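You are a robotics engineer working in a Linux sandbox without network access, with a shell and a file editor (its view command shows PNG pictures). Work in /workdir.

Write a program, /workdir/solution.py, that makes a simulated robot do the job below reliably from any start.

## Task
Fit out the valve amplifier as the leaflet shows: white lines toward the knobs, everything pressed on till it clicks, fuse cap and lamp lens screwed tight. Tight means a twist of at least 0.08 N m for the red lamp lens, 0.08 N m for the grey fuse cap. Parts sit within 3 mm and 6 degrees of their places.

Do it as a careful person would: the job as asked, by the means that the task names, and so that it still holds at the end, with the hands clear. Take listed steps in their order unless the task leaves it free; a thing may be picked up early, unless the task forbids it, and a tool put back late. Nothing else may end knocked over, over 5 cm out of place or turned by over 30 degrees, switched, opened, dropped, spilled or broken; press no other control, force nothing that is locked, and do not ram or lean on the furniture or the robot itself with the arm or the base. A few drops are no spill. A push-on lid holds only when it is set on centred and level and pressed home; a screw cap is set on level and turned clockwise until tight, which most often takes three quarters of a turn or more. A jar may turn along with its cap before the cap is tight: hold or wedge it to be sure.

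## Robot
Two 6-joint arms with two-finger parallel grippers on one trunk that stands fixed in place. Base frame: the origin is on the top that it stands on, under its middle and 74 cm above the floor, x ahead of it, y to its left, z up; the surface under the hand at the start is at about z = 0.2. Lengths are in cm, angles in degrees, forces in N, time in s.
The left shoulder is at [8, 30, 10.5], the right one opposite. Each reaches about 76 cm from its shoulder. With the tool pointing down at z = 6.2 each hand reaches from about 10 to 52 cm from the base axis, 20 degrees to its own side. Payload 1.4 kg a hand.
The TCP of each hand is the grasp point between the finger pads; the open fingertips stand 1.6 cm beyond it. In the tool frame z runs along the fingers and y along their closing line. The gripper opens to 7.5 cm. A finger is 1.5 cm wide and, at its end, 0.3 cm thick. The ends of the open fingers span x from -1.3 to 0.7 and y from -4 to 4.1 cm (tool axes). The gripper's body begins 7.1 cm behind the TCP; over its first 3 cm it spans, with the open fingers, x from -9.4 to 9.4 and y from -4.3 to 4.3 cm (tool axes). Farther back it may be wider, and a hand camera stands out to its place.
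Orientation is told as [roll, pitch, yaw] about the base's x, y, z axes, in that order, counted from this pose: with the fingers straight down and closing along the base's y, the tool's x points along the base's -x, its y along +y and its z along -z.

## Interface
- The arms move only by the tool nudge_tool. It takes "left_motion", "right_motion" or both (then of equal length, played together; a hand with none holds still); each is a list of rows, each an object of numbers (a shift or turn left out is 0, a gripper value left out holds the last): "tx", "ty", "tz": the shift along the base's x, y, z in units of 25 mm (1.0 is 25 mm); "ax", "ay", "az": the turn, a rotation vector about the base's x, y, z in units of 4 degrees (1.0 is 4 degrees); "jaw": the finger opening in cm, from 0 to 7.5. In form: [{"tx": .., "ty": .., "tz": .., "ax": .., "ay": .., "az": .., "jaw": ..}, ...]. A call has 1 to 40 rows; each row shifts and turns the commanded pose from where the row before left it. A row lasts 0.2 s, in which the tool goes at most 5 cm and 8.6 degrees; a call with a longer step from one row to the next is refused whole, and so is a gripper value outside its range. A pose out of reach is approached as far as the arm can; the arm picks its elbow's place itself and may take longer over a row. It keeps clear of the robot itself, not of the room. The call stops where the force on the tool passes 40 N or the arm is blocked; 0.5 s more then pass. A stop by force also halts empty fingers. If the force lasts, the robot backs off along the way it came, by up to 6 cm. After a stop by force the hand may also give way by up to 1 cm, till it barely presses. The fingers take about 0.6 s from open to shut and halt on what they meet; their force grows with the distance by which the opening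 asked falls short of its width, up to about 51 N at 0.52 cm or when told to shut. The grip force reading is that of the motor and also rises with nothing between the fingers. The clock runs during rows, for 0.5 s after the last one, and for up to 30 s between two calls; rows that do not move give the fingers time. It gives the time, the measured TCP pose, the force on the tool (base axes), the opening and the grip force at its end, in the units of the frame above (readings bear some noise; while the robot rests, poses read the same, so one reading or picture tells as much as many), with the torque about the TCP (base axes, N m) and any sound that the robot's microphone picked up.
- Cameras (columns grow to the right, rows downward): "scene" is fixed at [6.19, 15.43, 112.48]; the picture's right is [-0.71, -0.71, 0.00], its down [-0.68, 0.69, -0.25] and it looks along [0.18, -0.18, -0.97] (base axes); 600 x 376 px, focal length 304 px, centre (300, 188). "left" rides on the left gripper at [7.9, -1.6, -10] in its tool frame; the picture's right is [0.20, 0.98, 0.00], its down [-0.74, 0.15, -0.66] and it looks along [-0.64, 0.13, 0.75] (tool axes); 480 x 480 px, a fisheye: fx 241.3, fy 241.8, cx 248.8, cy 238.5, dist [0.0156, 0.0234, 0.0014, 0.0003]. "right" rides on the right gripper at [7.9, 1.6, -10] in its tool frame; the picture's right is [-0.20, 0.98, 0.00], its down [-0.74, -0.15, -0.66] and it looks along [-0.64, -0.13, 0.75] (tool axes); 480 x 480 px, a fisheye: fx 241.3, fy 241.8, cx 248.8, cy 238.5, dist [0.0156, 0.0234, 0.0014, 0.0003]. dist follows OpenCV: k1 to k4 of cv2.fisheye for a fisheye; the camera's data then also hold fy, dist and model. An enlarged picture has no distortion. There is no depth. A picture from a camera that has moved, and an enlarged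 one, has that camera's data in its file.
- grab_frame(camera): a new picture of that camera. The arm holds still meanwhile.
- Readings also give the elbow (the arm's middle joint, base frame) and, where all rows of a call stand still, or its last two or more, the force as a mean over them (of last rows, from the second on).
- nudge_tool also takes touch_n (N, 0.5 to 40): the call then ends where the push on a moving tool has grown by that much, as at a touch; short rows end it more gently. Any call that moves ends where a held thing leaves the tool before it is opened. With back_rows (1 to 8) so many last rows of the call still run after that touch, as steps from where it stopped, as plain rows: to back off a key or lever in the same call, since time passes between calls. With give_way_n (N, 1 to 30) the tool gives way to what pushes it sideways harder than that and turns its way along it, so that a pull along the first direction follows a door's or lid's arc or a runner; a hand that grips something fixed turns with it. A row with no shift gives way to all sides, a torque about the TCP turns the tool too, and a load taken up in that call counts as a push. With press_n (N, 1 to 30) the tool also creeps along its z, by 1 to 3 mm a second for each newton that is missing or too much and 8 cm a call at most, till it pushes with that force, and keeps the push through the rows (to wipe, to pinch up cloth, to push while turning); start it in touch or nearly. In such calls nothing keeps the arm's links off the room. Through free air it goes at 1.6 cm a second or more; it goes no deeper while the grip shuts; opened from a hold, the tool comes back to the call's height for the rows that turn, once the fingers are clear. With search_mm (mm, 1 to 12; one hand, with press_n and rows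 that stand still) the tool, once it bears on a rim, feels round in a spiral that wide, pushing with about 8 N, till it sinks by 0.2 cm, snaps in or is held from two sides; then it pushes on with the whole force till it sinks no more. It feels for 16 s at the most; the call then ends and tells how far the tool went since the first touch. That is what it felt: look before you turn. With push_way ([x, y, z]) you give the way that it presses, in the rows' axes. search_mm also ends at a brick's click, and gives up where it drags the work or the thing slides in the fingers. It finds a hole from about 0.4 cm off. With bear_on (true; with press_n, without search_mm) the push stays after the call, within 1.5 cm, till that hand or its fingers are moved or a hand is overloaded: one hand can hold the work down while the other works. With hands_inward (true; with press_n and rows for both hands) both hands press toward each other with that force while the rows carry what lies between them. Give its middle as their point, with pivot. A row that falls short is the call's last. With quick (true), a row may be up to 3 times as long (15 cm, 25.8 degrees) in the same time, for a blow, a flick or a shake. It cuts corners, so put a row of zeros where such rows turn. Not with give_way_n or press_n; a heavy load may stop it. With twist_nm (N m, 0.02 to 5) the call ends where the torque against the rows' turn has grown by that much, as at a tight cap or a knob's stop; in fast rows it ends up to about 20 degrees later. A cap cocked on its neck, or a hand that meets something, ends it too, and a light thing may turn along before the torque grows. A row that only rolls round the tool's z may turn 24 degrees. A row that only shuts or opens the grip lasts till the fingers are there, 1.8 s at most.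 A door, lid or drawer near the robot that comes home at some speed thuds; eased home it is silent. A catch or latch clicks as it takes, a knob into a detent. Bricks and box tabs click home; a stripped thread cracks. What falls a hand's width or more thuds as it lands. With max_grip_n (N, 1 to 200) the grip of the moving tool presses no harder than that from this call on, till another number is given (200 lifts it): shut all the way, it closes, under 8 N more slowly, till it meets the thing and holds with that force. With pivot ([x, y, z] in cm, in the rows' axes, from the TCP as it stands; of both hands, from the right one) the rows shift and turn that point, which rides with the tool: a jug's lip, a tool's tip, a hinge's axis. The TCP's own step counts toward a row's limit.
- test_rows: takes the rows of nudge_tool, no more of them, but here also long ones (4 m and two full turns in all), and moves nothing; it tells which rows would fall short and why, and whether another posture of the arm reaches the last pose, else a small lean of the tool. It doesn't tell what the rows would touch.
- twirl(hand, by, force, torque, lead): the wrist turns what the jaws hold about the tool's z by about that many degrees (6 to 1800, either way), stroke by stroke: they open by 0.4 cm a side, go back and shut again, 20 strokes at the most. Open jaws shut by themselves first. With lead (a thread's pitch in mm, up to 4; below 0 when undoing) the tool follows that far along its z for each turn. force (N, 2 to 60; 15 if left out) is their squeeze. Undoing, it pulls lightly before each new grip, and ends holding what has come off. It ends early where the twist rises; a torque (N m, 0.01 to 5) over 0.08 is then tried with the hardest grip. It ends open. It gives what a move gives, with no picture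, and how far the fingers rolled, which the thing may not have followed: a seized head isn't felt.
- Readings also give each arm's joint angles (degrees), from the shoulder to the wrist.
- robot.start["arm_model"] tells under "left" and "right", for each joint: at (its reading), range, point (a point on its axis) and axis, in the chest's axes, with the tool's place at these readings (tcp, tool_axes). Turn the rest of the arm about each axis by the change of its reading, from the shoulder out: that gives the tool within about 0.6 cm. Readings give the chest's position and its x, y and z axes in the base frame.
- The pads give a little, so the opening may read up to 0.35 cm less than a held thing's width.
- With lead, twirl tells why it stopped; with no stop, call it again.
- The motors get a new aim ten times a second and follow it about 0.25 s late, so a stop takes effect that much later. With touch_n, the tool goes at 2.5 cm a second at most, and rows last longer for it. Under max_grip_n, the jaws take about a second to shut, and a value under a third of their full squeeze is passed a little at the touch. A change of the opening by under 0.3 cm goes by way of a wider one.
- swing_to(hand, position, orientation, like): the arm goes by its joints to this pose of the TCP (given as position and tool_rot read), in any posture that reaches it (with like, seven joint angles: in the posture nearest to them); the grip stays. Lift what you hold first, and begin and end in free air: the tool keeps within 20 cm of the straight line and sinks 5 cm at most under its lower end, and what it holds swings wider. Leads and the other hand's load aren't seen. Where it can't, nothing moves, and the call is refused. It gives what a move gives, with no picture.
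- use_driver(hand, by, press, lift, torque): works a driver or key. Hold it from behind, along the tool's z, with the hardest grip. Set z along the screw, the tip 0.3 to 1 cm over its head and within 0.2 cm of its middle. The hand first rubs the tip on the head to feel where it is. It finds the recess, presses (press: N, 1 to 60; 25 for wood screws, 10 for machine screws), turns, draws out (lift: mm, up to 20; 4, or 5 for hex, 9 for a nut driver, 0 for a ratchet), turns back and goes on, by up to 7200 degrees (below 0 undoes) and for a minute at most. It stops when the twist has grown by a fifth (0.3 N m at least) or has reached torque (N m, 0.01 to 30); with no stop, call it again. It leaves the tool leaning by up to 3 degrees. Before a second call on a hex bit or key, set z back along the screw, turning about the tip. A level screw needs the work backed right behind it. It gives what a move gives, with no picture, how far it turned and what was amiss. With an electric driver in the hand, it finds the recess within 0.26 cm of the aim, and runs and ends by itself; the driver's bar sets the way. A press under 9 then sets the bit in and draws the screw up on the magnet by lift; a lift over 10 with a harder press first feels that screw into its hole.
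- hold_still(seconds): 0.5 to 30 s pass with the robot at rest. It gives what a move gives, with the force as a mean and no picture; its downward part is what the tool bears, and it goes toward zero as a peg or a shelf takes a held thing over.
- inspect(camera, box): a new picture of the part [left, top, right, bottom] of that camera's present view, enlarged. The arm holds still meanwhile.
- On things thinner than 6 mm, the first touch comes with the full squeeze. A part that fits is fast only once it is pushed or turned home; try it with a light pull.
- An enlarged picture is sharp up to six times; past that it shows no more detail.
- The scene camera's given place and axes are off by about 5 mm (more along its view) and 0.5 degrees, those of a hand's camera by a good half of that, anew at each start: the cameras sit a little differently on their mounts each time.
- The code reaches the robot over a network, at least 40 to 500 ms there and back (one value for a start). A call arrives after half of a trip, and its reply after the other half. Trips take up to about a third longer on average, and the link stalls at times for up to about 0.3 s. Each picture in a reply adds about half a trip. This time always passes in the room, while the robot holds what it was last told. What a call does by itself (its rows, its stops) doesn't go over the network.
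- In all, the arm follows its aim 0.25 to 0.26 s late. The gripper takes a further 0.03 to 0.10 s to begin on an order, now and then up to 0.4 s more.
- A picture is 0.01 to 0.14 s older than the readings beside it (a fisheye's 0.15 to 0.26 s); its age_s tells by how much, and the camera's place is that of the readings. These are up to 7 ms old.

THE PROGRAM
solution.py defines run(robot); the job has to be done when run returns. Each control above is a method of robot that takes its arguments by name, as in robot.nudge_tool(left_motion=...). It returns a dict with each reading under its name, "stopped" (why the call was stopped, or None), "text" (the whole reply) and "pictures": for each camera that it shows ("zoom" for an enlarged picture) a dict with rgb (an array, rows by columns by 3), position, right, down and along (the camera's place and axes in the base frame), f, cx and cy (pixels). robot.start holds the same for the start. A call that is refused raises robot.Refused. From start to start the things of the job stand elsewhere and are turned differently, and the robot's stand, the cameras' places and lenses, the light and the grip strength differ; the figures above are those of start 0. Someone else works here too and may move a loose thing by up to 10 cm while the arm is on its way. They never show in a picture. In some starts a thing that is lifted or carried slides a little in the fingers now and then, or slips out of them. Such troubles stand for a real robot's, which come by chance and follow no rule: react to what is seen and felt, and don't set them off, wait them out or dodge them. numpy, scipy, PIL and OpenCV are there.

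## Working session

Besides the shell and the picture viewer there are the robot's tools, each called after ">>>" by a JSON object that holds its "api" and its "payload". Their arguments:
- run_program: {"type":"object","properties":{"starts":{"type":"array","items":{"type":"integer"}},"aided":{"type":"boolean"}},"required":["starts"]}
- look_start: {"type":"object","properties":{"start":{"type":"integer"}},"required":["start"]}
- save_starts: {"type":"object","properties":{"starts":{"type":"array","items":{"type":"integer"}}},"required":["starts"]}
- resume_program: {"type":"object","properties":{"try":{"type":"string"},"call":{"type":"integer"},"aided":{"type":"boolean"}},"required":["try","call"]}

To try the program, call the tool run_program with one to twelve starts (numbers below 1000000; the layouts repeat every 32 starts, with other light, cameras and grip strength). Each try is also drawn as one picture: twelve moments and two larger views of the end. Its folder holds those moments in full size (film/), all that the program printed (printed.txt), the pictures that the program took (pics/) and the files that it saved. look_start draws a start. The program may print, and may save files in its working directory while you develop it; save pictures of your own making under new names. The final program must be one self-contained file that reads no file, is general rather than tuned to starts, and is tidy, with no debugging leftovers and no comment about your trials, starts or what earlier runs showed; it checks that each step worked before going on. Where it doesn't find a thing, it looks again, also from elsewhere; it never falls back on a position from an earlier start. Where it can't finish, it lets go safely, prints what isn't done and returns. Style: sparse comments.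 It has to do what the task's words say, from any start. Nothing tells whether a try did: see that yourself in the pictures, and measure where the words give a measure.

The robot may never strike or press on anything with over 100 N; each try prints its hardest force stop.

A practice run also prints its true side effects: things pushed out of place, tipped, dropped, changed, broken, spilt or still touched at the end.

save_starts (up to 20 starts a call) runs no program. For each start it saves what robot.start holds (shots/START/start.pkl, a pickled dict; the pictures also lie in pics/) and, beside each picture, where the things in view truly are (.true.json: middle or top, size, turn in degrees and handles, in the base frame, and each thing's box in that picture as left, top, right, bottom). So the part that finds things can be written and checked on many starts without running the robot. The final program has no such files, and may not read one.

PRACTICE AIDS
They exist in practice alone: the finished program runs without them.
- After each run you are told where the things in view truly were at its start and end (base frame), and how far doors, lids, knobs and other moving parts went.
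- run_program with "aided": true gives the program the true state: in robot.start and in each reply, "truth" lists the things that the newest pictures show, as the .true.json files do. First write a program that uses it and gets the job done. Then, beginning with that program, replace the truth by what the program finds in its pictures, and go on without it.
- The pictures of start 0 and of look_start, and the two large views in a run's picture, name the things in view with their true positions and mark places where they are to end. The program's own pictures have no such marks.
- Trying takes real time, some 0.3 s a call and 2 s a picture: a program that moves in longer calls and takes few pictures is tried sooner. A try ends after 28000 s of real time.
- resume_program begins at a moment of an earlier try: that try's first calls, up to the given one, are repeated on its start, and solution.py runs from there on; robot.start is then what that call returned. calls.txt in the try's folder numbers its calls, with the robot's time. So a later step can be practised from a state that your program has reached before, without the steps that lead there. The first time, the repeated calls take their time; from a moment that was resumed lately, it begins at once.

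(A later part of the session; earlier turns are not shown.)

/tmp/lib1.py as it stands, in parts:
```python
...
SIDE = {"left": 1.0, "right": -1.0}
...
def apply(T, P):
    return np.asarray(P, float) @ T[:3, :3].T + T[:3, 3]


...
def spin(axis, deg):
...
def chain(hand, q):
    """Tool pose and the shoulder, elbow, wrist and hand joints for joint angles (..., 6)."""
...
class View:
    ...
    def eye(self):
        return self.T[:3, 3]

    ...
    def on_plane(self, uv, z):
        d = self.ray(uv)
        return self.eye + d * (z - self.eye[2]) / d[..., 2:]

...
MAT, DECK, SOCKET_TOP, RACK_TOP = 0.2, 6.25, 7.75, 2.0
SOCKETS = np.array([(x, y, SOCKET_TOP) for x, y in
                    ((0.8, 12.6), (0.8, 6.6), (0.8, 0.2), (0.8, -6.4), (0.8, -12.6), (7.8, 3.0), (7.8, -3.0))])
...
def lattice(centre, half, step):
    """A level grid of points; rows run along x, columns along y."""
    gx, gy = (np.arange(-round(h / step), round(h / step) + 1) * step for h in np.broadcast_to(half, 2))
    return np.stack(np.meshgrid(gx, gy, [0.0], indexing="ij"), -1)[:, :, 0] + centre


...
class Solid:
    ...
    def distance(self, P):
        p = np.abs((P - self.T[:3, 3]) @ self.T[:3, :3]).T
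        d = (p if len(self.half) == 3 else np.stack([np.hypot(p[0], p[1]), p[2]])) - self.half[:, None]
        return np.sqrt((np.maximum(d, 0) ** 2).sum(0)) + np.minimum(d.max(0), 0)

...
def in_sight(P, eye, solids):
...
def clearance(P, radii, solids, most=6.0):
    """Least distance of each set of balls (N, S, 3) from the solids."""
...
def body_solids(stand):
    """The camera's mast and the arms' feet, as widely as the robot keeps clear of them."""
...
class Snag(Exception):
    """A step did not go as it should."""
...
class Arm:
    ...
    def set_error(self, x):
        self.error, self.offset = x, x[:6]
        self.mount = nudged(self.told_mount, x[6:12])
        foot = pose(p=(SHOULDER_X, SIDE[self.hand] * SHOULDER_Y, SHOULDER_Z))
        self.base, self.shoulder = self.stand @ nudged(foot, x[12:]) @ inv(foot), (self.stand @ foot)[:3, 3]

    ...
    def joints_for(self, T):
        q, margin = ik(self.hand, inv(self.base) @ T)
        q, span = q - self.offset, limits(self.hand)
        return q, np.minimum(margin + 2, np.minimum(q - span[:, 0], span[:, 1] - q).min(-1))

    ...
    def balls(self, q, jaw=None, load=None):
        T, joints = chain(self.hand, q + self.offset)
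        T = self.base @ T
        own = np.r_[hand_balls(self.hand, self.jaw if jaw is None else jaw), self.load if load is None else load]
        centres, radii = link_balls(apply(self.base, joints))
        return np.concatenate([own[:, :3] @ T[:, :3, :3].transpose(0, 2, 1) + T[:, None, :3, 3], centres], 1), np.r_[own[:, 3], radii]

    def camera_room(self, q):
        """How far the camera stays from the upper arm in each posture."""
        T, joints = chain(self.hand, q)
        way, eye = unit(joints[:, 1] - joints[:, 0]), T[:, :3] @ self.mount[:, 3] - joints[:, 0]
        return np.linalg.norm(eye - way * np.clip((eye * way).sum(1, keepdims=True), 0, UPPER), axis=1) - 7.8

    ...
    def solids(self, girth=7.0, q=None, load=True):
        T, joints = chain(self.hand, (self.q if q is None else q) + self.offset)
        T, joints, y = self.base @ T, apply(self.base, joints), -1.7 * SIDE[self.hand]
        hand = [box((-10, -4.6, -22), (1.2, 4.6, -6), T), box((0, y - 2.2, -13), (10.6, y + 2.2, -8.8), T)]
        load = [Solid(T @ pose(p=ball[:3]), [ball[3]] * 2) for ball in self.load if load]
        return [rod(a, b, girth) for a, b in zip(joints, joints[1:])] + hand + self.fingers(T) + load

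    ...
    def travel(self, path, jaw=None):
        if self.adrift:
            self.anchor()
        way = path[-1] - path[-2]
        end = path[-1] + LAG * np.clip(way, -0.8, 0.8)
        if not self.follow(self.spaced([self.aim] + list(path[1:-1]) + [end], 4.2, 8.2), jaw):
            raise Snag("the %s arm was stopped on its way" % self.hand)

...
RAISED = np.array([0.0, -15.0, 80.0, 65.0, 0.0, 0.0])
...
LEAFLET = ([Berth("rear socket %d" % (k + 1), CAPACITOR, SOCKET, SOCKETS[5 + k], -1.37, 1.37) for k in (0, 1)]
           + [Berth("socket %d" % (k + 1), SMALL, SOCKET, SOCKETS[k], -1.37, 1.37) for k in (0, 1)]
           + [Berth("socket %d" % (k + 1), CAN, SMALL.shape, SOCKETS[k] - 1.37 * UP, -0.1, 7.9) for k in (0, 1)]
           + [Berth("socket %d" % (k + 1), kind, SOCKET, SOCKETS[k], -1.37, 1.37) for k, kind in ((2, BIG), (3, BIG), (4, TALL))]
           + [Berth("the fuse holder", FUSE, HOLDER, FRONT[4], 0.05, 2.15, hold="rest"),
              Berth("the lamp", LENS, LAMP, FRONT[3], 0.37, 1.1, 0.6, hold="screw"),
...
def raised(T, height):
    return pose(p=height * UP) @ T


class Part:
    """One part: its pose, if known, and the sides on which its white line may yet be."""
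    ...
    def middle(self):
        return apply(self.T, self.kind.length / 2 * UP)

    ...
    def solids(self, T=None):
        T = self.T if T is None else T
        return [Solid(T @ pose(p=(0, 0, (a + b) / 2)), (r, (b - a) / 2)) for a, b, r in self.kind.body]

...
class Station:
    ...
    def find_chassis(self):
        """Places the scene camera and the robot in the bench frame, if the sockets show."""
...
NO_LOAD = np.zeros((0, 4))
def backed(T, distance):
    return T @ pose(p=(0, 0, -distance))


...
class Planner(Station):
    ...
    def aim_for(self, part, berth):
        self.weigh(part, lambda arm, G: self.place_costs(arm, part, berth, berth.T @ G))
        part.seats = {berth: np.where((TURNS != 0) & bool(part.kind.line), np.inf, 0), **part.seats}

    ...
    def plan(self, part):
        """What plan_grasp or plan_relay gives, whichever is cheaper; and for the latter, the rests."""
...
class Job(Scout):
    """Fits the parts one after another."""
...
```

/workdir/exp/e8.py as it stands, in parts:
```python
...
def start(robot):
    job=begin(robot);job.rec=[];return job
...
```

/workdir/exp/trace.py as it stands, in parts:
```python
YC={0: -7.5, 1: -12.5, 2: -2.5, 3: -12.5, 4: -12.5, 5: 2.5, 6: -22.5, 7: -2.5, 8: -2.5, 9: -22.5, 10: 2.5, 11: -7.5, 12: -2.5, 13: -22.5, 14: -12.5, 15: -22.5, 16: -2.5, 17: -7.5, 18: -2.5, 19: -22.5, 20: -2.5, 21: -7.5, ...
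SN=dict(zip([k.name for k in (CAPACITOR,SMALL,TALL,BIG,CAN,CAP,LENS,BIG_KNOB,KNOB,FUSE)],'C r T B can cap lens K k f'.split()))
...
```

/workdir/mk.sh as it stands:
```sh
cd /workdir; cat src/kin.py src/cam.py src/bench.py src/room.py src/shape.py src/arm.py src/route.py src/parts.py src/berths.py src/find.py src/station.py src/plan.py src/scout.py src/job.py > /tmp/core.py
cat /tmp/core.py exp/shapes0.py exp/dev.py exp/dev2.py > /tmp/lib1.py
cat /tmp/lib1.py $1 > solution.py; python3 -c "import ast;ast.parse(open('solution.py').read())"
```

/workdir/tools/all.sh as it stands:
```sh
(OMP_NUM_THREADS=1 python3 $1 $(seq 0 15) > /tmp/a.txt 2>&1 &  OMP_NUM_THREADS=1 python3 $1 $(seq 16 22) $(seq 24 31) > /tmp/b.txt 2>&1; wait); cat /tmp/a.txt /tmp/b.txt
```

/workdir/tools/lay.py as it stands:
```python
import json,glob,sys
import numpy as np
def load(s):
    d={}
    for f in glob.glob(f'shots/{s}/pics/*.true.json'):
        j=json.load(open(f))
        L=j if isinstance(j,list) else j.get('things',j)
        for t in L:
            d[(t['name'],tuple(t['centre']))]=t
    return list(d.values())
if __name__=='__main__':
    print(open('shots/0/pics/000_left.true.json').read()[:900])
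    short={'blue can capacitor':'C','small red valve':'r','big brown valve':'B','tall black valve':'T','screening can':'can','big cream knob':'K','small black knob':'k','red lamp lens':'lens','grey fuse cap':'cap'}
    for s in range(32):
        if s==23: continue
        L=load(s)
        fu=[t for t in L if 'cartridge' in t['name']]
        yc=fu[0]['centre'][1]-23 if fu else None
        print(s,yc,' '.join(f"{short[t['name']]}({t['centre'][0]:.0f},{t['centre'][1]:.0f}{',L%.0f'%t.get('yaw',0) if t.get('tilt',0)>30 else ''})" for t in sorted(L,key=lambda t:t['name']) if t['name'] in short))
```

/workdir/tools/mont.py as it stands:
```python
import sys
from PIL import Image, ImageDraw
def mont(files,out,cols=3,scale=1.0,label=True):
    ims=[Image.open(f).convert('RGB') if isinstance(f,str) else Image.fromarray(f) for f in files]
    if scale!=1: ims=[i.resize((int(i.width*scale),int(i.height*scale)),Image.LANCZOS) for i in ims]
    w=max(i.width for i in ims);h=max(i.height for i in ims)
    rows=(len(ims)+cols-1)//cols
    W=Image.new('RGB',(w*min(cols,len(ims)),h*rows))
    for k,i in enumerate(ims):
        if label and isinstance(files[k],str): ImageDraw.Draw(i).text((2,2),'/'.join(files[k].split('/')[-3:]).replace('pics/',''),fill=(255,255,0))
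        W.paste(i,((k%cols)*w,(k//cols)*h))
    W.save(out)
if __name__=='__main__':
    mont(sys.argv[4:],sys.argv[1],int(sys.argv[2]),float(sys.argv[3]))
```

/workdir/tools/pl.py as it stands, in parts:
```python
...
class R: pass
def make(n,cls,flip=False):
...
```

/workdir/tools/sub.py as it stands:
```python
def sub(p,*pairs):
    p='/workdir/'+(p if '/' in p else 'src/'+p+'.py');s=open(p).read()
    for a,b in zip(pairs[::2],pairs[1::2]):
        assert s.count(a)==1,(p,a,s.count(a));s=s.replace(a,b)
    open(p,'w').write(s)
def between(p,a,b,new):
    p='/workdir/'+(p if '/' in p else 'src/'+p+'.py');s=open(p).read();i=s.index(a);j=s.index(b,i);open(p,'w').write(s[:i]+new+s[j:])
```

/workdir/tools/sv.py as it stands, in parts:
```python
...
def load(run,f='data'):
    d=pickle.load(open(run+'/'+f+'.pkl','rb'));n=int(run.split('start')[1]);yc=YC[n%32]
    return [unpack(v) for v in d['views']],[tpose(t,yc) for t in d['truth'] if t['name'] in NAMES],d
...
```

```bash
cd /workdir; rm -f /tmp/m.png; python3 tools/mont.py /tmp/m.png 2 1 runs/028_start64/pics/000_scene.png runs/028_start64/pics/007_scene.png runs/028_start81/pics/007_scene.png runs/028_start82/pics/007_scene.png
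```

```text
Traceback (most recent call last):
  File "/workdir/tools/mont.py", line 14, in <module>
    mont(sys.argv[4:],sys.argv[1],int(sys.argv[2]),float(sys.argv[3]))
    ~~~~^^^^^^^^^^^^^^^^^^^^^^^^^^^^^^^^^^^^^^^^^^^^^^^^^^^^^^^^^^^^^^
  File "/workdir/tools/mont.py", line 4, in mont
    ims=[Image.open(f).convert('RGB') if isinstance(f,str) else Image.fromarray(f) for f in files]
         ~~~~~~~~~~^^^
FileNotFoundError: [Errno 2] No such file or directory: 'runs/028_start81/pics/007_scene.png'
```

View /tmp/m.png

```text
The path /tmp/m.png does not exist. Please provide a valid path.
```

```bash
cd /workdir; rm -f /tmp/m.png; python3 tools/mont.py /tmp/m.png 2 1 runs/028_start64/pics/000_scene.png runs/028_start64/pics/007_scene.png $(ls runs/028_start81/pics/*_scene.png | sed -n 2p) $(ls runs/028_start82/pics/*_scene.png | sed -n 2p)
```

```text
(no output)
```

View /tmp/m.png

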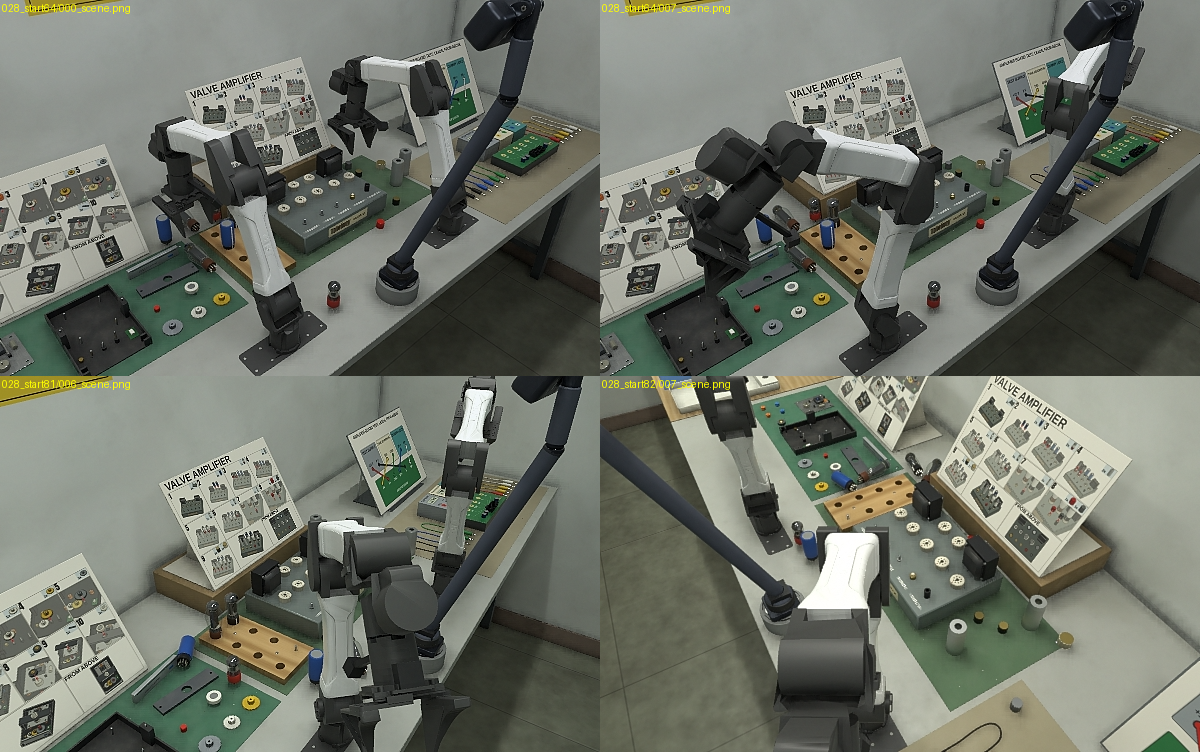

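```bash
cd /workdir; cat > tools/park.py <<'E'
import sys;sys.path[:0]=['tools']
from pl import *
E=pickle.load(open('/tmp/eyes.pkl','rb'))
E+=[(0,np.array(e,float),0) for e in ((-52,-78,89),(-40,-60,85),(-40,60,85),(-20,-95,85),(-60,40,90),(-60,-40,90))]
r=R();r.start=pickle.load(open('shots/0/start.pkl','rb'));st=Job(r)
bench = lattice(np.array([35.0, -5, 6]), (15, 36), 3.0).reshape(-1, 3)
FORMS=np.array([(-15,80,65),(12,63,75),(35,45,80)],float)
for n,e,f in sorted(E,key=lambda x:x[1][1]):
    o=[];S=[];S0=[]
    for arm in st.arms:
        arm.set_error(np.zeros(18))
        P=[np.r_[az*SIDE[arm.hand],fm,0,0] for fm in FORMS for az in (75,95,115,135)]
        sc=lambda q:in_sight(bench,e,arm.solids(q=q)).mean()-abs(q[0])/1500-(q[1]+15)/600
        q=max(P,key=sc);q0=max(P[:4],key=sc);o.append(q[:2].astype(int).tolist());S+=arm.solids(5.5,q=q);S0+=arm.solids(5.5,q=q0)
    vis=lambda S:[int(in_sight(SOCKETS+(35,y,0),e,S).sum()) for y in (2.5,-7.5,-22.5,-32.5)]
    if min(vis(S0)+vis(S))<7 or o[0][1]!=-15 or o[1][1]!=-15: print(n,e.round(0),o,'%.2f->%.2f'%(in_sight(bench,e,S0).mean(),in_sight(bench,e,S).mean()),vis(S0),vis(S))
for fm in FORMS:
    P,r_=st.arms[0].balls(np.r_[90,fm,0,0][None]);print(fm,(P[0]-r_[:,None]).min(0),(P[0]+r_[:,None]).max(0))
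E
python3 tools/park.py
```

```text
0 [-20. -95.  85.] [[75, -15], [-115, 35]] 0.74->1.00 [7, 7, 7, 7] [7, 7, 7, 7]
100 [-19. -81. 121.] [[75, -15], [-115, 12]] 0.95->1.00 [7, 7, 7, 7] [7, 7, 7, 7]
0 [-52. -78.  89.] [[75, -15], [-135, 35]] 0.58->0.96 [1, 2, 6, 4] [7, 7, 7, 7]
114 [-27. -74. 111.] [[75, -15], [-135, 12]] 0.90->1.00 [7, 7, 7, 7] [7, 7, 7, 7]
103 [-16. -63.  84.] [[75, -15], [-115, 35]] 0.84->1.00 [7, 7, 7, 7] [7, 7, 7, 7]
82 [ -5. -62.  84.] [[75, -15], [-115, 12]] 0.95->1.00 [7, 7, 7, 7] [7, 7, 7, 7]
0 [-40. -60.  85.] [[75, -15], [-135, 35]] 0.58->0.99 [3, 0, 3, 4] [7, 7, 7, 7]
0 [-60. -40.  90.] [[75, -15], [-115, 35]] 0.73->0.96 [7, 5, 3, 4] [7, 7, 7, 7]
1 [-12.  31.  92.] [[75, 12], [-75, -15]] 0.95->1.00 [7, 7, 7, 7] [7, 7, 7, 7]
6 [-10.  39.  90.] [[95, 12], [-75, -15]] 0.92->1.00 [7, 7, 7, 7] [7, 7, 7, 7]
0 [-60.  40.  90.] [[75, 35], [-75, -15]] 0.73->0.97 [6, 7, 7, 7] [7, 7, 7, 7]
0 [-40.  60.  85.] [[95, 35], [-75, -15]] 0.64->0.99 [1, 4, 7, 7] [7, 7, 7, 7]
64 [-52.  78.  89.] [[135, 35], [-75, -15]] 0.62->0.96 [1, 2, 6, 7] [7, 7, 7, 7]
81 [-27.  92.  85.] [[135, 35], [-75, -15]] 0.53->1.00 [5, 4, 1, 0] [7, 7, 7, 7]
7 [-7. 98. 99.] [[115, 12], [-75, -15]] 0.96->1.00 [7, 7, 7, 7] [7, 7, 7, 7]
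[-15.  80.  65.] [-1.   18.17 22.57] [13.   62.96 56.79]
[12. 63. 75.] [-1.   30.49 22.78] [13.   73.69 53.46]
[35. 45. 80.] [-1.   37.34 16.56] [13.   81.69 47.29]
```

```bash
cd /workdir; python3 - <<'E'
import sys;sys.path[:0]=['tools']
from sub import sub,between
sub('station','''            parks = RAISED + np.outer((75, 95, 115, 135), (SIDE[arm.hand], 0, 0, 0, 0, 0))
            arm.parked = max(parks, key=lambda q: in_sight(bench, self.scene.eye, arm.solids(q=q)).mean() - abs(q[0]) / 1500)
''','''            arm.parked = max([swung(arm, turn, lean) for turn in (75, 95, 115, 135) for lean in (0, 25, 48)],
                             key=lambda q: in_sight(bench, self.scene.eye, arm.solids(q=q)).mean() - abs(q[0]) / 1500 - q[1] / 600)
''','''class Station:
''','''def swung(arm, turn, lean):
    """The raised posture, turned outward and leaning ahead by so many degrees."""
    return RAISED + (turn * SIDE[arm.hand], lean, -0.7 * lean, 0.3 * lean, 0, 0)


class Station:
''')
between('job','        swings = [0, 135, 45]','        for arm in self.arms[::-1]','''        swings = [(0, 35), (135, 35), (45, 0)]
        while not self.find_chassis():
            if not swings:
                raise Snag("the chassis is not to be seen")
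            for arm in self.arms:
                arm.travel([arm.q, swung(arm, *swings[0])])
            swings.pop(0)
''')
sub('bench','''    step, middle = 0.3, view.on_plane(view.c, SOCKET_TOP)
    grid = lattice(middle, 66, step)
''','''    step, middle = 0.3, np.array([38.0, 0.0, SOCKET_TOP])
    grid = lattice(middle, (30, 66), step)
''','"""Likely chassis poses in the frame of the view\'s pose, best first, from the pattern of pale sockets."""','"""Likely poses of the chassis before the robot, best first, from the pattern of pale sockets."""')
E
cat > tools/self3.py <<'E'
import sys;sys.path[:0]=['tools']
from self2 import *
body=body_solids(np.eye(4))
d=np.array([s.distance(P.reshape(-1,3)).reshape(RR.shape)-RR for s in body]).min(2).min(0)
def camf(h,q):
    T,J=chain(h,q);A=spin(2,q[0])@spin(1,q[1]);c=apply(T,(7.9,-1.6*SIDE[h],-10));return (c-J[0])@A,(c-J[0])@spin(2,q[0]),(T[:3,:3].T@A).T
L=[]
for s,e in zip(S,d):
    u,v,_=camf(s[3],s[4]);r=np.hypot(u[0],u[1])
    if r<13.5 and -8<u[2]<30 and e>0.3: L.append((u[2],r,u,s[2],e,s[3],s[5]))
for z,r,u,hit,e,h,why in sorted(L,key=lambda x:x[0]): print('HIT' if hit else 'ok ',h[0],u.round(1),'r%.1f'%r,'body%.1f'%e,(why or '')[-14:],end=' | ')
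print()
for h,q in (('right',[-51,-40,141,70,-5,-29]),('right',[26,-32,150,61,0,-36])): print(camf(h,np.array(q,float))[:2])
E
python3 tools/self3.py; grep -h "would meet" runs/028*/log.txt | cut -c1-330 | head -14
```

```text
ok  l [ 9.  -8.6 -7.9] r12.4 body1.4  | HIT r [ 1.  -4.1 -7.8] r4.2 body1.3 e robot's body | ok  l [ 5.8  5.2 -7.4] r7.8 body0.7  | ok  r [ 9.8  1.8 -7.4] r10.0 body1.4  | ok  l [12.  -0.7 -7.2] r12.0 body2.7  | HIT l [ 6.2 -6.8 -7. ] r9.2 body0.5 e robot's body | ok  r [10.8 -2.5 -6.9] r11.1 body2.0  | ok  l [ 5.8 -3.  -6.9] r6.6 body0.7  | HIT l [ 7.4 -7.6 -6.9] r10.6 body0.7 e robot's body | ok  r [ 7.4 -7.3 -6.9] r10.4 body0.6  | HIT r [ 9.2  9.5 -6.9] r13.2 body0.6 e robot's body | ok  r [ 9.   8.8 -6.8] r12.6 body0.8  | HIT r [ 8.5  8.3 -6.6] r11.8 body0.6 e robot's body | HIT l [ 7.1  6.4 -6.5] r9.5 body0.4 e robot's body | ok  r [ 5.2 -4.3 -6.5] r6.7 body1.4  | HIT r [ 6.3 -4.8 -6.4] r8.0 body0.5 e robot's body | ok  l [ 8.7 -2.7 -6.3] r9.2 body0.9  | ok  r [ 1.9  6.5 -6.2] r6.7 body0.9  | ok  l [12.7 -4.5 -6.2] r13.5 body1.3  | ok  l [ 6.5 -9.4 -6.1] r11.4 body1.0  | ok  r [ 1.8  6.2 -6.1] r6.4 body1.1  | ok  r [ 9.4  8.2 -6.1] r12.5 body1.1  | HIT r [ 8.2  9.3 -5.9] r12.4 body0.5 e robot's body | ok  r [ 8.6  4.9 -5.9] r9.9 body1.2  | HIT r [ 6.2 -9.4 -5.9] r11.3 body0.4 e robot's body | ok  l [11.6  4.8 -5.7] r12.5 body1.2  | ok  r [ 4.7  6.7 -5.6] r8.1 body1.4  | ok  l [11.5 -4.2 -5.6] r12.2 body1.5  | ok  r [10.6  5.  -5.6] r11.7 body1.3  | HIT r [ 3.5  8.3 -5.5] r9.1 body0.9 e robot's body | ok  r [ 7.9  6.1 -5.5] r10.0 body0.6  | ok  r [ 5.8 -9.7 -5.5] r11.3 body0.7  | ok  l [11.6 -5.  -5.4] r12.6 body1.3  | HIT r [ 5.4 -6.5 -5.3] r8.4 body0.6 e robot's body | ok  r [10.9 -3.7 -5.3] r11.5 body2.0  | ok  r [11.9  5.1 -5.1] r13.0 body0.6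  | HIT l [ 6.4  6.2 -4.9] r8.9 body1.4 e robot's body | ok  r [ 8.9 -6.9 -4.9] r11.3 body1.0  | ok  l [ 7.6 -4.4 -4.9] r8.7 body0.4  | ok  l [ 7.8  7.8 -4.7] r11.1 body0.9  | HIT r [ 6.1 -8.  -4.6] r10.1 body0.7 e robot's body | ok  r [ 8.5 -5.6 -4.6] r10.2 body1.3  | ok  r [ 8.3 -4.6 -4.6] r9.5 body1.0  | ok  r [12.  -2.6 -4.6] r12.3 body3.7  | ok  r [11.1 -0.9 -4.5] r11.2 body4.0  | HIT r [ 5.9 -7.1 -4.2] r9.3 body0.6 e robot's body | HIT r [ 5.9  9.3 -4.1] r11.0 body0.5 e robot's body | HIT l [ 5.3 -8.6 -4.1] r10.1 body0.5 e robot's body | ok  l [ 8.2 10.4 -4. ] r13.3 body1.1  | HIT l [ 7.2 10.2 -4. ] r12.5 body0.4 e robot's body | ok  l [ 6.7  6.  -3.9] r9.0 body0.8  | HIT l [ 9.  -9.2 -3.9] r12.8 body0.4 e robot's body | HIT l [ 6.   8.5 -3.8] r10.4 body0.3 e robot's body | ok  l [ 5.7  7.  -3.7] r9.0 body0.9  | ok  l [ 5.5  9.3 -3.4] r10.8 body0.9  | ok  r [ 6.6 -9.7 -3.1] r11.7 body1.0  | ok  r [ 7.8  8.5 -3. ] r11.5 body0.8  | ok  r [ 7.3 11.4 -2.9] r13.5 body1.1  | ok  r [ 9.3 -8.3 -2.7] r12.4 body0.6  | HIT r [ 4.6  8.6 -2.6] r9.8 body0.8 e robot's body | HIT r [ 6.8 -9.7 -2.5] r11.9 body0.3 e robot's body | ok  l [ 6.1 -6.3 -2.3] r8.8 body0.9  | ok  r [11.1  0.  -2. ] r11.1 body4.0  | HIT l [ 7.6  8.5 -2. ] r11.4 body0.4 e robot's body | HIT l [  8.6 -10.3  -1.7] r13.4 body0.4 e robot's body | HIT l [  7.4 -10.7  -1.5] r13.0 body0.8 e robot's body | HIT l [ 5.1  8.3 -1.5] r9.8 body0.9 e robot's body | ok  l [ 6.1 11.5 -1.4] r13.0 body0.6  | ok  l [10.3  5.2 -1.3] r11.5 body0.8  | ok  r [ 7.6  9.4 -1.3] r12.1 body0.8  | HIT l [ 8.  -9.9 -1.2] r12.7 body0.6 e robot's body | ok  r [12.1 -5.  -1.2] r13.1 body2.3  | ok  l [ 7.1 -7.5 -1.1] r10.3 body0.7  | ok  r [ 8.9 -7.9 -0.9] r11.9 body1.4  | ok  l [ 8.  -3.5 -0.8] r8.7 body1.0  | HIT r [ 5.5  9.5 -0.8] r11.0 body0.8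 e robot's body | HIT r [ 8.3 10.3 -0.7] r13.2 body0.4 e robot's body | ok  r [ 2.1 -9.3 -0.4] r9.5 body0.6  | ok  r [ 9.5 -2.2 -0.4] r9.8 body2.1  | HIT r [ 7.  -8.7 -0.3] r11.1 body0.4 e robot's body | HIT l [ 7.1 -9.4 -0.3] r11.8 body0.5 e robot's body | ok  l [ 6.  -6.5 -0. ] r8.8 body1.1  | ok  l [8.6 8.1 0.1] r11.8 body1.0  | HIT r [ 4.3 -8.5  0.1] r9.5 body0.9 e robot's body | HIT r [ 5.6 -9.4  0.1] r10.9 body0.3 e robot's body | ok  l [6.3 8.4 0.1] r10.5 body0.9  | ok  r [ 6.5 -7.9  0.3] r10.3 body0.3  | ok  l [5.7 9.  0.3] r10.6 body0.9  | ok  r [ 9.9 -1.6  0.4] r10.0 body0.7  | ok  r [ 8.5 10.4  0.4] r13.4 body0.5  | ok  l [6.5 8.7 0.5] r10.8 body0.3  | ok  r [6.4 6.2 0.6] r8.9 body1.0  | HIT l [5.2 9.6 0.6] r10.9 body0.6 e robot's body | HIT r [ 5.6 10.3  0.7] r11.7 body1.0 e robot's body | ok  l [  3.9 -10.    0.7] r10.8 body1.0  | ok  r [13.1 -2.9  0.8] r13.4 body3.1  | ok  l [ 4.9 -8.2  0.8] r9.6 body0.7  | ok  r [ 9.  -6.9  0.8] r11.3 body2.6  | HIT l [4.6 9.3 0.8] r10.4 body0.8 e robot's body | ok  r [7.3 9.2 1. ] r11.8 body0.3  | HIT r [ 4.3 -9.5  1.1] r10.5 body0.9 e robot's body | ok  r [ 5.6 -8.   1.2] r9.8 body0.9  | ok  r [12.8  3.1  1.3] r13.2 body4.4  | ok  r [ 7.4 10.2  1.3] r12.6 body0.8  | ok  l [  6.7 -10.6   1.3] r12.5 body1.0  | ok  r [4.8 9.3 1.4] r10.5 body0.8  | HIT r [ 5.7 11.3  1.4] r12.7 body0.5 e robot's body | HIT r [ 5.5 11.7  1.5] r12.9 body0.4 e robot's body | ok  r [4.4 8.5 1.6] r9.5 body1.3  | ok  l [4.8 7.6 1.7] r9.0 body0.9  | ok  l [ 7.  -9.   1.7] r11.4 body0.7  | ok  r [ 6.  -6.8  1.7] r9.1 body0.3  | ok  r [  5.7 -11.1   1.7] r12.4 body0.4  | ok  l [11.5  2.9  1.8] r11.8 body2.6  | ok  l [ 9.2 -0.6  1.9] r9.2 body1.3  | ok  r [ 8.3 -6.2  1.9] r10.3 body2.2  | ok  r [ 5.1 -8.3  1.9] r9.8 body0.3  | ok  r [8.3 6.7 1.9] r10.7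 body2.7  | ok  l [  6.2 -10.3   2. ] r12.0 body0.4  | HIT r [  6.9 -11.5   2. ] r13.4 body0.6 e robot's body | ok  l [ 7.1 -5.3  2. ] r8.8 body1.2  | ok  r [ 8.8 -0.2  2.1] r8.8 body1.2  | ok  l [9.5 3.6 2.1] r10.2 body0.5  | ok  l [9.2 5.2 2.1] r10.5 body1.6  | ok  r [5.  8.9 2.2] r10.2 body1.2  | HIT l [  6.  -11.1   2.3] r12.6 body0.4 e robot's body | HIT r [7.  9.5 2.4] r11.8 body0.7 e robot's body | ok  r [ 4.8 -7.9  2.5] r9.3 body1.0  | ok  l [ 5.1 -7.1  2.5] r8.8 body1.0  | ok  r [  6.9 -10.7   2.6] r12.7 body1.1  | HIT r [10.3 -2.2  2.6] r10.6 body0.3 e robot's body | HIT r [7.9 8.1 2.7] r11.3 body0.8 e robot's body | HIT r [ 6.2 10.6  2.7] r12.3 body0.6 e robot's body | ok  l [ 8.  -9.5  2.7] r12.4 body0.7  | HIT l [ 5.6 -9.4  2.7] r11.0 body0.8 e robot's body | ok  r [5.7 6.7 2.7] r8.8 body1.0  | ok  l [ 4.7 -9.4  2.8] r10.5 body1.0  | ok  r [ 8.  -8.8  2.8] r11.9 body1.1  | ok  l [ 4.7 -7.5  2.9] r8.8 body0.9  | ok  r [ 5.7 -7.7  2.9] r9.6 body1.3  | HIT l [6.9 9.7 3.2] r12.0 body0.3 e robot's body | ok  r [9.9 4.7 3.2] r10.9 body1.2  | HIT l [9.7 9.  3.2] r13.3 body1.0 e robot's body | HIT l [ 5.1 -8.2  3.2] r9.7 body1.3 e robot's body | HIT r [ 5.  -8.8  3.3] r10.1 body0.5 e robot's body | ok  l [ 4.7 -7.5  3.3] r8.8 body1.1  | ok  r [6.4 9.3 3.5] r11.3 body0.7  | ok  r [  7.  -10.3   3.6] r12.5 body1.0  | HIT l [  6.2 -10.6   3.7] r12.3 body0.5 e robot's body | HIT r [ 9.3 -9.2  3.7] r13.1 body0.5 e robot's body | ok  l [  7.7 -10.8   3.7] r13.3 body0.9  | ok  r [10.5  4.2  3.7] r11.3 body3.6  | ok  l [12.6  1.4  3.8] r12.6 body2.2  | ok  r [12.1 -5.1  3.8] r13.1 body0.3  | HIT r [4.6 9.8 3.9] r10.8 body0.5 e robot's body | ok  l [ 8.5 10.4  3.9] r13.4 body0.8  | ok  r [10.9 -0.4  4. ] r10.9 body0.5  | ok  l [ 5.1 12.1  4.1] r13.1 body0.6  | ok  r [10.8 -3.9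  4.1] r11.5 body1.4  | HIT l [ 7.  -9.9  4.1] r12.1 body1.2 e robot's body | HIT l [  7.2 -10.9   4.1] r13.1 body0.6 e robot's body | ok  l [ 4.3 11.8  4.2] r12.5 body0.9  | ok  l [5.6 8.7 4.2] r10.4 body1.1  | ok  r [7.  9.8 4.2] r12.0 body0.3  | ok  l [  6.5 -11.2   4.3] r12.9 body0.6  | HIT l [8.8 8.5 4.3] r12.2 body1.2 e robot's body | ok  l [ 5.3 11.6  4.4] r12.7 body0.6  | HIT l [ 5.7 -9.6  4.4] r11.1 body0.8 e robot's body | ok  l [  5.7 -11.1   4.4] r12.5 body0.7  | HIT r [ 6.2 10.6  4.6] r12.3 body0.6 e robot's body | ok  r [5.8 8.2 4.9] r10.0 body0.7  | ok  l [10.2  3.2  5. ] r10.6 body3.3  | ok  r [  6.6 -11.4   5. ] r13.1 body0.8  | ok  l [  5.1 -10.    5. ] r11.2 body0.7  | ok  r [ 3.6 -9.3  5.3] r10.0 body1.0  | ok  l [ 5.  10.2  5.3] r11.4 body1.4  | ok  r [ 6.3 -8.4  5.3] r10.5 body1.0  | ok  l [  7.7 -10.7   5.6] r13.2 body0.4  | ok  l [10.6  5.5  5.6] r12.0 body1.0  | HIT l [8.4 8.2 5.8] r11.7 body1.2 e robot's body | ok  r [9.5 0.9 5.9] r9.6 body1.2  | HIT l [ 4.3 -7.9  5.9] r8.9 body0.6 e robot's body | ok  r [ 7.7 10.7  5.9] r13.2 body1.0  | ok  l [ 6.6 -8.6  6. ] r10.9 body0.5  | ok  l [6.  8.2 6. ] r10.2 body1.4  | ok  l [4.9 8.4 6.2] r9.8 body0.5  | ok  l [ 5.7 -8.6  6.3] r10.3 body1.2  | ok  l [10.  -7.6  6.4] r12.5 body1.5  | ok  l [ 6.4 -8.2  6.4] r10.4 body0.4  | HIT r [7.4 8.6 6.4] r11.3 body1.3 e robot's body | ok  l [6.4 9.8 6.6] r11.7 body0.8  | ok  l [ 7.8 10.4  6.6] r13.0 body0.9  | HIT r [7.4 9.6 6.7] r12.2 body0.9 e robot's body | HIT l [6.9 9.2 6.8] r11.5 body1.1 e robot's body | HIT r [4.4 8.5 6.8] r9.6 body0.5 e robot's body | HIT r [4.7 8.5 6.8] r9.7 body0.6 e robot's body | ok  r [ 6.5 -9.6  6.9] r11.6 body1.4  | ok  r [ 8.7 -5.1  7.2] r10.1 body4.0  | HIT l [ 8.8 -9.4  7.2] r12.9 body1.0 e robot's body | ok  r [ 6.3 10.9  7.4] r12.5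 body1.0  | HIT l [ 7.9 -5.8  7.6] r9.8 body1.5 e robot's body | HIT l [ 8.2 10.   7.6] r12.9 body0.8 e robot's body | HIT l [ 7.5 -9.3  7.9] r12.0 body0.5 e robot's body | ok  l [5.5 7.5 8. ] r9.3 body1.2  | ok  r [ 5.8 -9.7  8. ] r11.3 body0.4  | HIT r [ 7.2 -6.4  8.1] r9.6 body0.9 e robot's body | ok  l [ 7.5 11.2  8.2] r13.4 body1.4  | HIT r [ 7.6 10.8  8.2] r13.2 body0.4 e robot's body | HIT l [ 7.1 -9.8  8.3] r12.1 body1.3 e robot's body | HIT r [6.6 7.3 8.5] r9.8 body0.5 e robot's body | ok  r [6.5 8.9 8.6] r11.0 body0.4  | ok  r [9.3 7.8 8.7] r12.1 body1.4  | ok  l [10.3  7.3  8.8] r12.6 body3.5  | HIT r [8.9 8.  8.9] r12.0 body0.3 e robot's body | ok  r [ 5.3 -8.9  8.9] r10.4 body0.4  | ok  l [5.6 9.3 8.9] r10.9 body0.8  | HIT r [ 7.6 10.5  9. ] r13.0 body0.6 e robot's body | ok  r [11.3  4.7  9. ] r12.3 body4.9  | ok  r [  7.3 -10.5   9.2] r12.8 body0.8  | ok  r [ 5.9 -9.6  9.3] r11.3 body0.3  | ok  l [ 5.2 -7.4  9.3] r9.0 body1.1  | ok  r [5.8 7.6 9.4] r9.6 body0.5  | ok  l [6.  9.5 9.6] r11.2 body0.4  | HIT l [ 5.6 -7.1  9.9] r9.0 body0.3 e robot's body | ok  l [9.6 4.6 9.9] r10.6 body0.3  | HIT l [ 7.1 -8.7 10.5] r11.2 body0.6 e robot's body | ok  l [ 7.1 -8.8 10.5] r11.3 body1.0  | HIT r [ 6.1  8.5 11. ] r10.5 body0.4 e robot's body | ok  l [ 9.9  1.3 11.2] r9.9 body0.4  | ok  r [11.1 -6.1 11.2] r12.7 body2.1  | HIT r [10.7 -0.2 11.3] r10.7 body0.3 e robot's body | ok  r [ 6.5 -9.2 11.9] r11.3 body1.1  | ok  r [ 9.  -5.  11.9] r10.3 body2.6  | ok  l [11.9  2.4 12.8] r12.1 body1.7  | ok  r [10.8 -6.8 12.9] r12.8 body2.4  | ok  l [ 9.5  7.6 14.1] r12.2 body2.7  | 
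(array([4.  , 6.76, 3.72]), array([0.67, 6.76, 5.42]))
(array([2.51, 8.52, 0.8 ]), array([1.71, 8.52, 2.01]))
[1255 1914s p240]   TEXT nudge_tool None ["right hand out of reach, approached as far as the arm can: row 15 (row 15: the arm would meet the robot's body; short by 2.8 cm and 6.0 degrees)"]
[1263 1940s p242]   TEXT nudge_tool None ["right hand out of reach, approached as far as the arm can: row 16 (row 16: the arm would meet the robot's body; short by 2.7 cm and 6.0 degrees)"]
[1271 1964s p244]   TEXT nudge_tool None ["right hand out of reach, approached as far as the arm can: row 15 (row 15: the arm would meet the robot's body; short by 2.5 cm and 5.0 degrees)"]
[1279 1991s p246]   TEXT nudge_tool None ["right hand out of reach, approached as far as the arm can: row 23 (row 23: the arm would meet the robot's body; short by 1.6 cm and 2.0 degrees)"]
[1287 2020s p248]   TEXT nudge_tool None ["right hand out of reach, approached as far as the arm can: row 18 (row 18: the arm would meet the robot's body; short by 1.5 cm and 2.0 degrees)"]
[1295 2049s p250]   TEXT nudge_tool None ["right hand out of reach, approached as far as the arm can: row 18 (row 18: the arm would meet the robot's body; short by 1.5 cm and 2.0 degrees)"]
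[1303 2078s p252]   TEXT nudge_tool None ["right hand out of reach, approached as far as the arm can: row 18 (row 18: the arm would meet the robot's body; short by 1.5 cm and 2.0 degrees)"]
[1311 2105s p254]   TEXT nudge_tool None ["right hand out of reach, approached as far as the arm can: row 15 (row 15: the arm would meet the robot's body; short by 2.5 cm and 6.0 degrees)"]
[1319 2129s p256]   TEXT nudge_tool None ["right hand out of reach, approached as far as the arm can: row 16 (row 16: the arm would meet the robot's body; short by 2.6 cm and 5.0 degrees)"]
[1327 2154s p258]   TEXT nudge_tool None ["right hand out of reach, approached as far as the arm can: row 16 (row 16: the arm would meet the robot's body; short by 2.8 cm and 6.0 degrees)"]
[280 449s p78]   TEXT nudge_tool None ["right hand out of reach, approached as far as the arm can: row 9 (row 9: the arm would meet the robot's body; short by 0.8 cm and 1.0 degrees)"]
[285 459s p79]   TEXT nudge_tool None ["right hand out of reach, approached as far as the arm can: row 9 (row 9: the arm would meet the robot's body; short by 1.1 cm and 2.0 degrees)"]
[289 465s p80]   TEXT nudge_tool None ["right hand out of reach, approached as far as the arm can: row 9 (row 9: the arm would meet the robot's body; short by 1.2 cm and 2.0 degrees)"]
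[293 471s p81]   TEXT nudge_tool None ["right hand out of reach, approached as far as the arm can: row 9 (row 9: the arm would meet the robot's body; short by 1.4 cm and 2.0 degrees)"]
```

```bash
cd /workdir; sh mk.sh exp/trace.py; cat tools/hard.py; cat > tools/pl3.py <<'E'
import sys;sys.path[:0]=['tools']
from pl import *
def tight(st,p,arm,G,jaw):
    T=p.T@G;q=arm.joints_for(np.array([T,backed(T,p.kind.standoff),raised(T,3)]))[0]
    return clearance(*arm.balls(q,jaw,NO_LOAD),st.body).min(),arm.camera_room(q).min()
if __name__=='__main__':
  for n in [int(a) for a in sys.argv[1:]] or YC:
    st=make(n,Job);o=[];t=time.process_time()
    for a in st.arms: a.parked=swung(a,75,0)
    for p in st.parts:
        if p.upright: p.unseen[:]=False
    for b in LEAFLET:
        L=[(st.aim_for(p,b),st.plan(p),p)[1:] for p in st.parts if p.kind is b.kind and not p.fitted]
        if not L: p=Part(b.kind);st.parts.append(p)
        else:
            ((c,arm,G,jaw),r),p=min(L,key=lambda x:x[0][0][0])
            bd,cm=tight(st,p,arm,G,jaw) if arm else (9,9)
            if c>(25 if b.kind.line else 14) or bd<2.2 or cm<1.5: o.append('%s%s(%.0f,%.0f)%.0f%s %s b%.1f c%.1f;'%(SN[b.kind],'' if p.upright else 'L%d'%math.degrees(math.atan2(p.T[1,2],p.T[0,2])),*p.middle[:2],c,'R' if r else '',arm and arm.hand[0],bd,cm))
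        p.T=b.T;p.fitted=True
    if o: print(n,YC[n],*o,flush=True)
E
sh tools/all.sh tools/pl3.py
```

```text
import sys;sys.path[:0]=['tools']
from pl import *
CASES=((2,'k',14,-12),(4,'k',14,-16),(18,'lens',14,0),(6,'k',-22,-1),(11,'can',-20,-20),(3,'T',18,25),(17,'C',12,38),(5,'C',-2,40))
def setup(n,name,x,y):
    st=make(n,Job);p=min((p for p in st.parts if SN[p.kind]==name),key=lambda p:np.hypot(*(p.middle[:2]-(x,y))))
    for b in LEAFLET:
        L=[e for e in st.parts if e.kind is b.kind and not e.fitted and e is not p]
        if b.kind is p.kind and not L: break
        if L: L[0].T=b.T;L[0].fitted=True
    return st,p,b
if __name__=='__main__':
  for n,name,x,y in [c for c in CASES if str(c[0]) in sys.argv]:
    st,p,b=setup(n,name,x,y);k=p.kind;print(n,name,p.middle.round(1),p.T[:3,2].round(2),'yc',YC[n])
    H=[k.grips[0],k.length-.3,k.length] if p.upright else np.linspace(.15,.98,9)*k.length
    turn,tilt,h=np.meshgrid(np.arange(-180,180,5.),np.arange(-80,81,5.) if p.upright else np.arange(-160,161,5.),H,indexing='ij');T=p.T@grasp_poses(turn,tilt,h)
    for arm in st.arms:
        q,m=arm.joints_for(T);ok=(m>2)&(T[...,2,2]<-.15)&(abs(T[...,2,1])<.75);S=st.obstacles(arm,p)
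        if not ok.any(): continue
        P,r=arm.balls(q[ok],2*k.radius+.7);d=np.array([s.distance(P.reshape(-1,3)).reshape(len(P),-1)-r for s in S]+[P[...,2]-r-.2]);c=np.minimum(d.min((0,2)),arm.camera_room(q[ok]));i=c.argmax();a,j=np.unravel_index(d[:,i].argmin(),d[:,i].shape)
        print('   ',arm.hand,'room %.2f'%c[i],'n>0',(c>0).sum(),'turn',turn[ok][i],'tilt',tilt[ok][i],'h %.1f'%h[ok][i],'lean %.2f'%T[ok][i,2,1],'m %.0f'%m[ok][i],'ball',j,S[a].T[:3,3].round() if a<len(S) else 'table')
2 -2.5 k(14,-12)inf None b9.0 c9.0;
3 -12.5 can(-22,-26)18R r b0.8 c0.7; TL7(18,25)32R l b6.0 c17.7; lens(-20,-15)11 r b0.7 c0.6;
4 -12.5 C(-22,34)13 l b2.6 c0.8; k(14,-16)inf None b9.0 c9.0;
5 2.5 CL86(-2,40)28R l b6.0 c19.2;
6 -22.5 k(-21,-13)17 r b0.1 c0.3; k(-22,-1)22R r b0.5 c0.3;
7 -2.5 TL162(-25,16)26R r b1.7 c24.7;
9 -22.5 can(-18,-10)10R r b3.0 c1.4; TL109(-20,1)22 r b0.4 c1.5;
10 2.5 C(-18,31)11 l b3.7 c1.0; lens(-27,-3)8 r b1.2 c19.6;
11 -7.5 can(-20,-20)18 l b0.5 c31.8; BL-102(-20,36)28 l b0.1 c4.0; TL38(-26,20)21 l b0.6 c10.3;
12 -2.5 BL143(-26,16)24R l b2.1 c3.8;
15 -22.5 lens(-22,-17)9 r b1.0 c1.3;
17 -7.5 CL-55(12,38)26R l b6.0 c22.1;
18 -2.5 r(-24,22)12 l b0.4 c0.5; lens(14,0)inf None b9.0 c9.0;
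21 -7.5 can(-20,-16)6 l b2.1 c20.6;
25 -2.5 C(-20,30)20 r b1.0 c25.9; BL-83(-24,5)24R l b2.0 c8.5;
27 -22.5 can(-18,-13)9 r b1.0 c1.1;
28 -7.5 C(-21,32)8 r b1.8 c23.0;
30 -12.5 can(-18,-17)10R r b3.2 c0.5; k(-20,-11)10 r b0.8 c0.4;
31 -12.5 r(-28,34)10 r b0.8 c22.9; cap(-20,-12)11 r b0.5 c0.3;
```

```bash
cd /workdir; python3 - <<'E'
import pickle,glob
D=pickle.load(open(sorted(glob.glob('runs/025*/data.pkl'))[0],'rb'));print(len(D))
import re
seen=set()
for h,Q,t,gap,oq in D:
    k=re.sub(r'[-\d.]+','#',t);k=re.sub(r'(#, )+','#,',k)
    if k not in seen and len(seen)<9: seen.add(k);print(t[:520]);print('--')
E
tail -2 runs/025_start3/log.txt; sed -n '/^def run/,$p' runs/025_start3/solution.py | tail -42
```

```text
1161
right hand would fall short: row 37, 38, 39, 40 (row 37: the arm would meet the robot's body; short by 0.4 cm and 0.0 degrees; no clear posture reaches the last pose from here; it does with the tool turned by [9.0, 11.0, -5.0] degrees about the base axes)
--
every row is in reach
--
right hand would fall short: row 38, 40 (row 38: the arm would meet the robot's body; short by 0.3 cm and 0.0 degrees; no clear posture reaches the last pose from here)
--
right hand would fall short: row 31, 32, 33, 34, 35, 36, 37, 38, 39, 40 (row 31: the arm would meet the other arm; short by 0.5 cm and 0.0 degrees; no clear posture reaches the last pose from here)
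--
right hand would fall short: row 37 (row 37: the arm would meet the robot's body; short by 0.3 cm and 0.0 degrees; no clear posture reaches the last pose from here; it does with the tool turned by [-13.0, -4.0, -6.0] degrees about the base axes)
--
right hand would fall short: row 37 (row 37: the arm would meet the robot's body; short by 0.3 cm and 0.0 degrees; no clear posture reaches the last pose from here)
--
right hand would fall short: row 38, 39, 40 (row 38: the arm would meet the other arm; short by 0.5 cm and 0.0 degrees; no clear posture reaches the last pose from here; it does with the tool turned by [7.0, 10.0, 8.0] degrees about the base axes)
--
right hand would fall short: row 30, 31, 32, 33, 34, 35, 36, 37, 38, 39, 40 (row 30: the arm would meet the robot's body; short by 0.4 cm and 0.0 degrees; another posture of the arm reaches the last pose)
--
right hand would fall short: row 40 (row 40: the arm would meet the other arm; short by 0.4 cm and 0.0 degrees; no clear posture reaches the last pose from here; it does with the tool turned by [-3.0, 12.0, 9.0] degrees about the base axes)
--
        def f(**kw):
            DEV['n']+=1
            try: r=getattr(self.r,k)(**kw)
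            except self.Refused as e: log('REFUSED',k,e);raise
            DEV['clock']=r.get('clock',DEV['clock']);DEV['pics']+=len(r['pictures'])
            if r['pictures']: DEV['last']=r.get('truth')
            else:
                x=[l for l in r['text'].split('\n') if not l.startswith(('clock','left_','right_','chest')) and 'joints allow' not in l and 'stops so far' not in l]
                if x or r['stopped']: log('  TEXT',k,r['stopped'],x)
            return r
        return f

NAMES={'blue can capacitor':CAPACITOR,'small red valve':SMALL,'big brown valve':BIG,'tall black valve':TALL,'screening can':CAN,'big cream knob':BIG_KNOB,'small black knob':KNOB,'red lamp lens':LENS,'grey fuse cap':CAP,'white cartridge fuse':FUSE}
def pack(v):
    d=dict(v.__dict__);d['screens']=[(x.T,x.half) for x in v.screens];d['rgb']=cv2.imencode('.png',v.rgb)[1].tobytes();return d
def unpack(d):
    v=View.__new__(View);v.__dict__.update(d);v.screens=[Solid(*x) for x in d.get('screens',[])]
    if isinstance(v.rgb,bytes): v.rgb=cv2.imdecode(np.frombuffer(v.rgb,np.uint8),1)
    return v
def run(robot):
    n=int(os.getcwd().split('start')[-1]);rng=np.random.default_rng(n)
    st=Station(Spy(robot));st.stand_clear();arm=st.arms[n%2];arm.travel([arm.q,RAISED]);out=[]
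    for a in st.arms: a.set_error(np.zeros(18))
    body=bench_solids(np.eye(4))[-8:];t0=time.time()
    for k in range(1300):
        if k%650==0: arm.wait(2,4.0 if k else 6.5)
        while True:
            N=3000;T=np.tile(np.eye(4),(N,1,1));T[:,:3,:3]=spin(2,rng.uniform(-180,180,N))@spin(0,rng.uniform(-15,15,N))@spin(1,rng.uniform(-65,65,N))@TOOL_DOWN
            T[:,:3,3]=rng.uniform((1,-44,1),(22,44,10),(N,3));q,m=ik(arm.hand,T);ok=(m>3)&(abs(q[:,0])<125);T,q=T[ok],q[ok]
            U=T.copy();U[:,:3,3]+=9*unit(rng.uniform((0,-1,0),(1,1,1),(len(T),3)));p,m=ik(arm.hand,U)
            P,r=arm.balls(q);ok=(m>3)&((P[...,2]-r).min(1)>0)&(clearance(P,r,body)<.8)&(clearance(arm.balls(p)[0],r,body)>4)&(arm.camera_room(p)>1)&(arm.camera_room(q)>1)
            for i in np.flatnonzero(ok)[:8]:
                Q=np.r_[np.linspace(arm.aim,p[i],10)[:-1],np.linspace(p[i],q[i],32)]
                if clearance(arm.balls(Q[:10])[0],r,body).min()>3.5: break
            else: continue
            break
        T=fk(arm.hand,Q);steps=difference(T[:-1],T[1:])/np.repeat([2.5,4.0],3)
        try: r=robot.test_rows(**{arm.hand+'_motion':[dict(zip(("tx","ty","tz","ax","ay","az"),map(float,s))) for s in steps]})
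        except robot.Refused as e: log(e);continue
        out.append((arm.hand,Q,r['text'],arm.gap,st.other(arm).q))
        if time.time()-t0>500: break
    pickle.dump(out,open('data.pkl','wb'))tail: cannot open 'runs/025_start3/log.txt' for reading: No such file or directory
```

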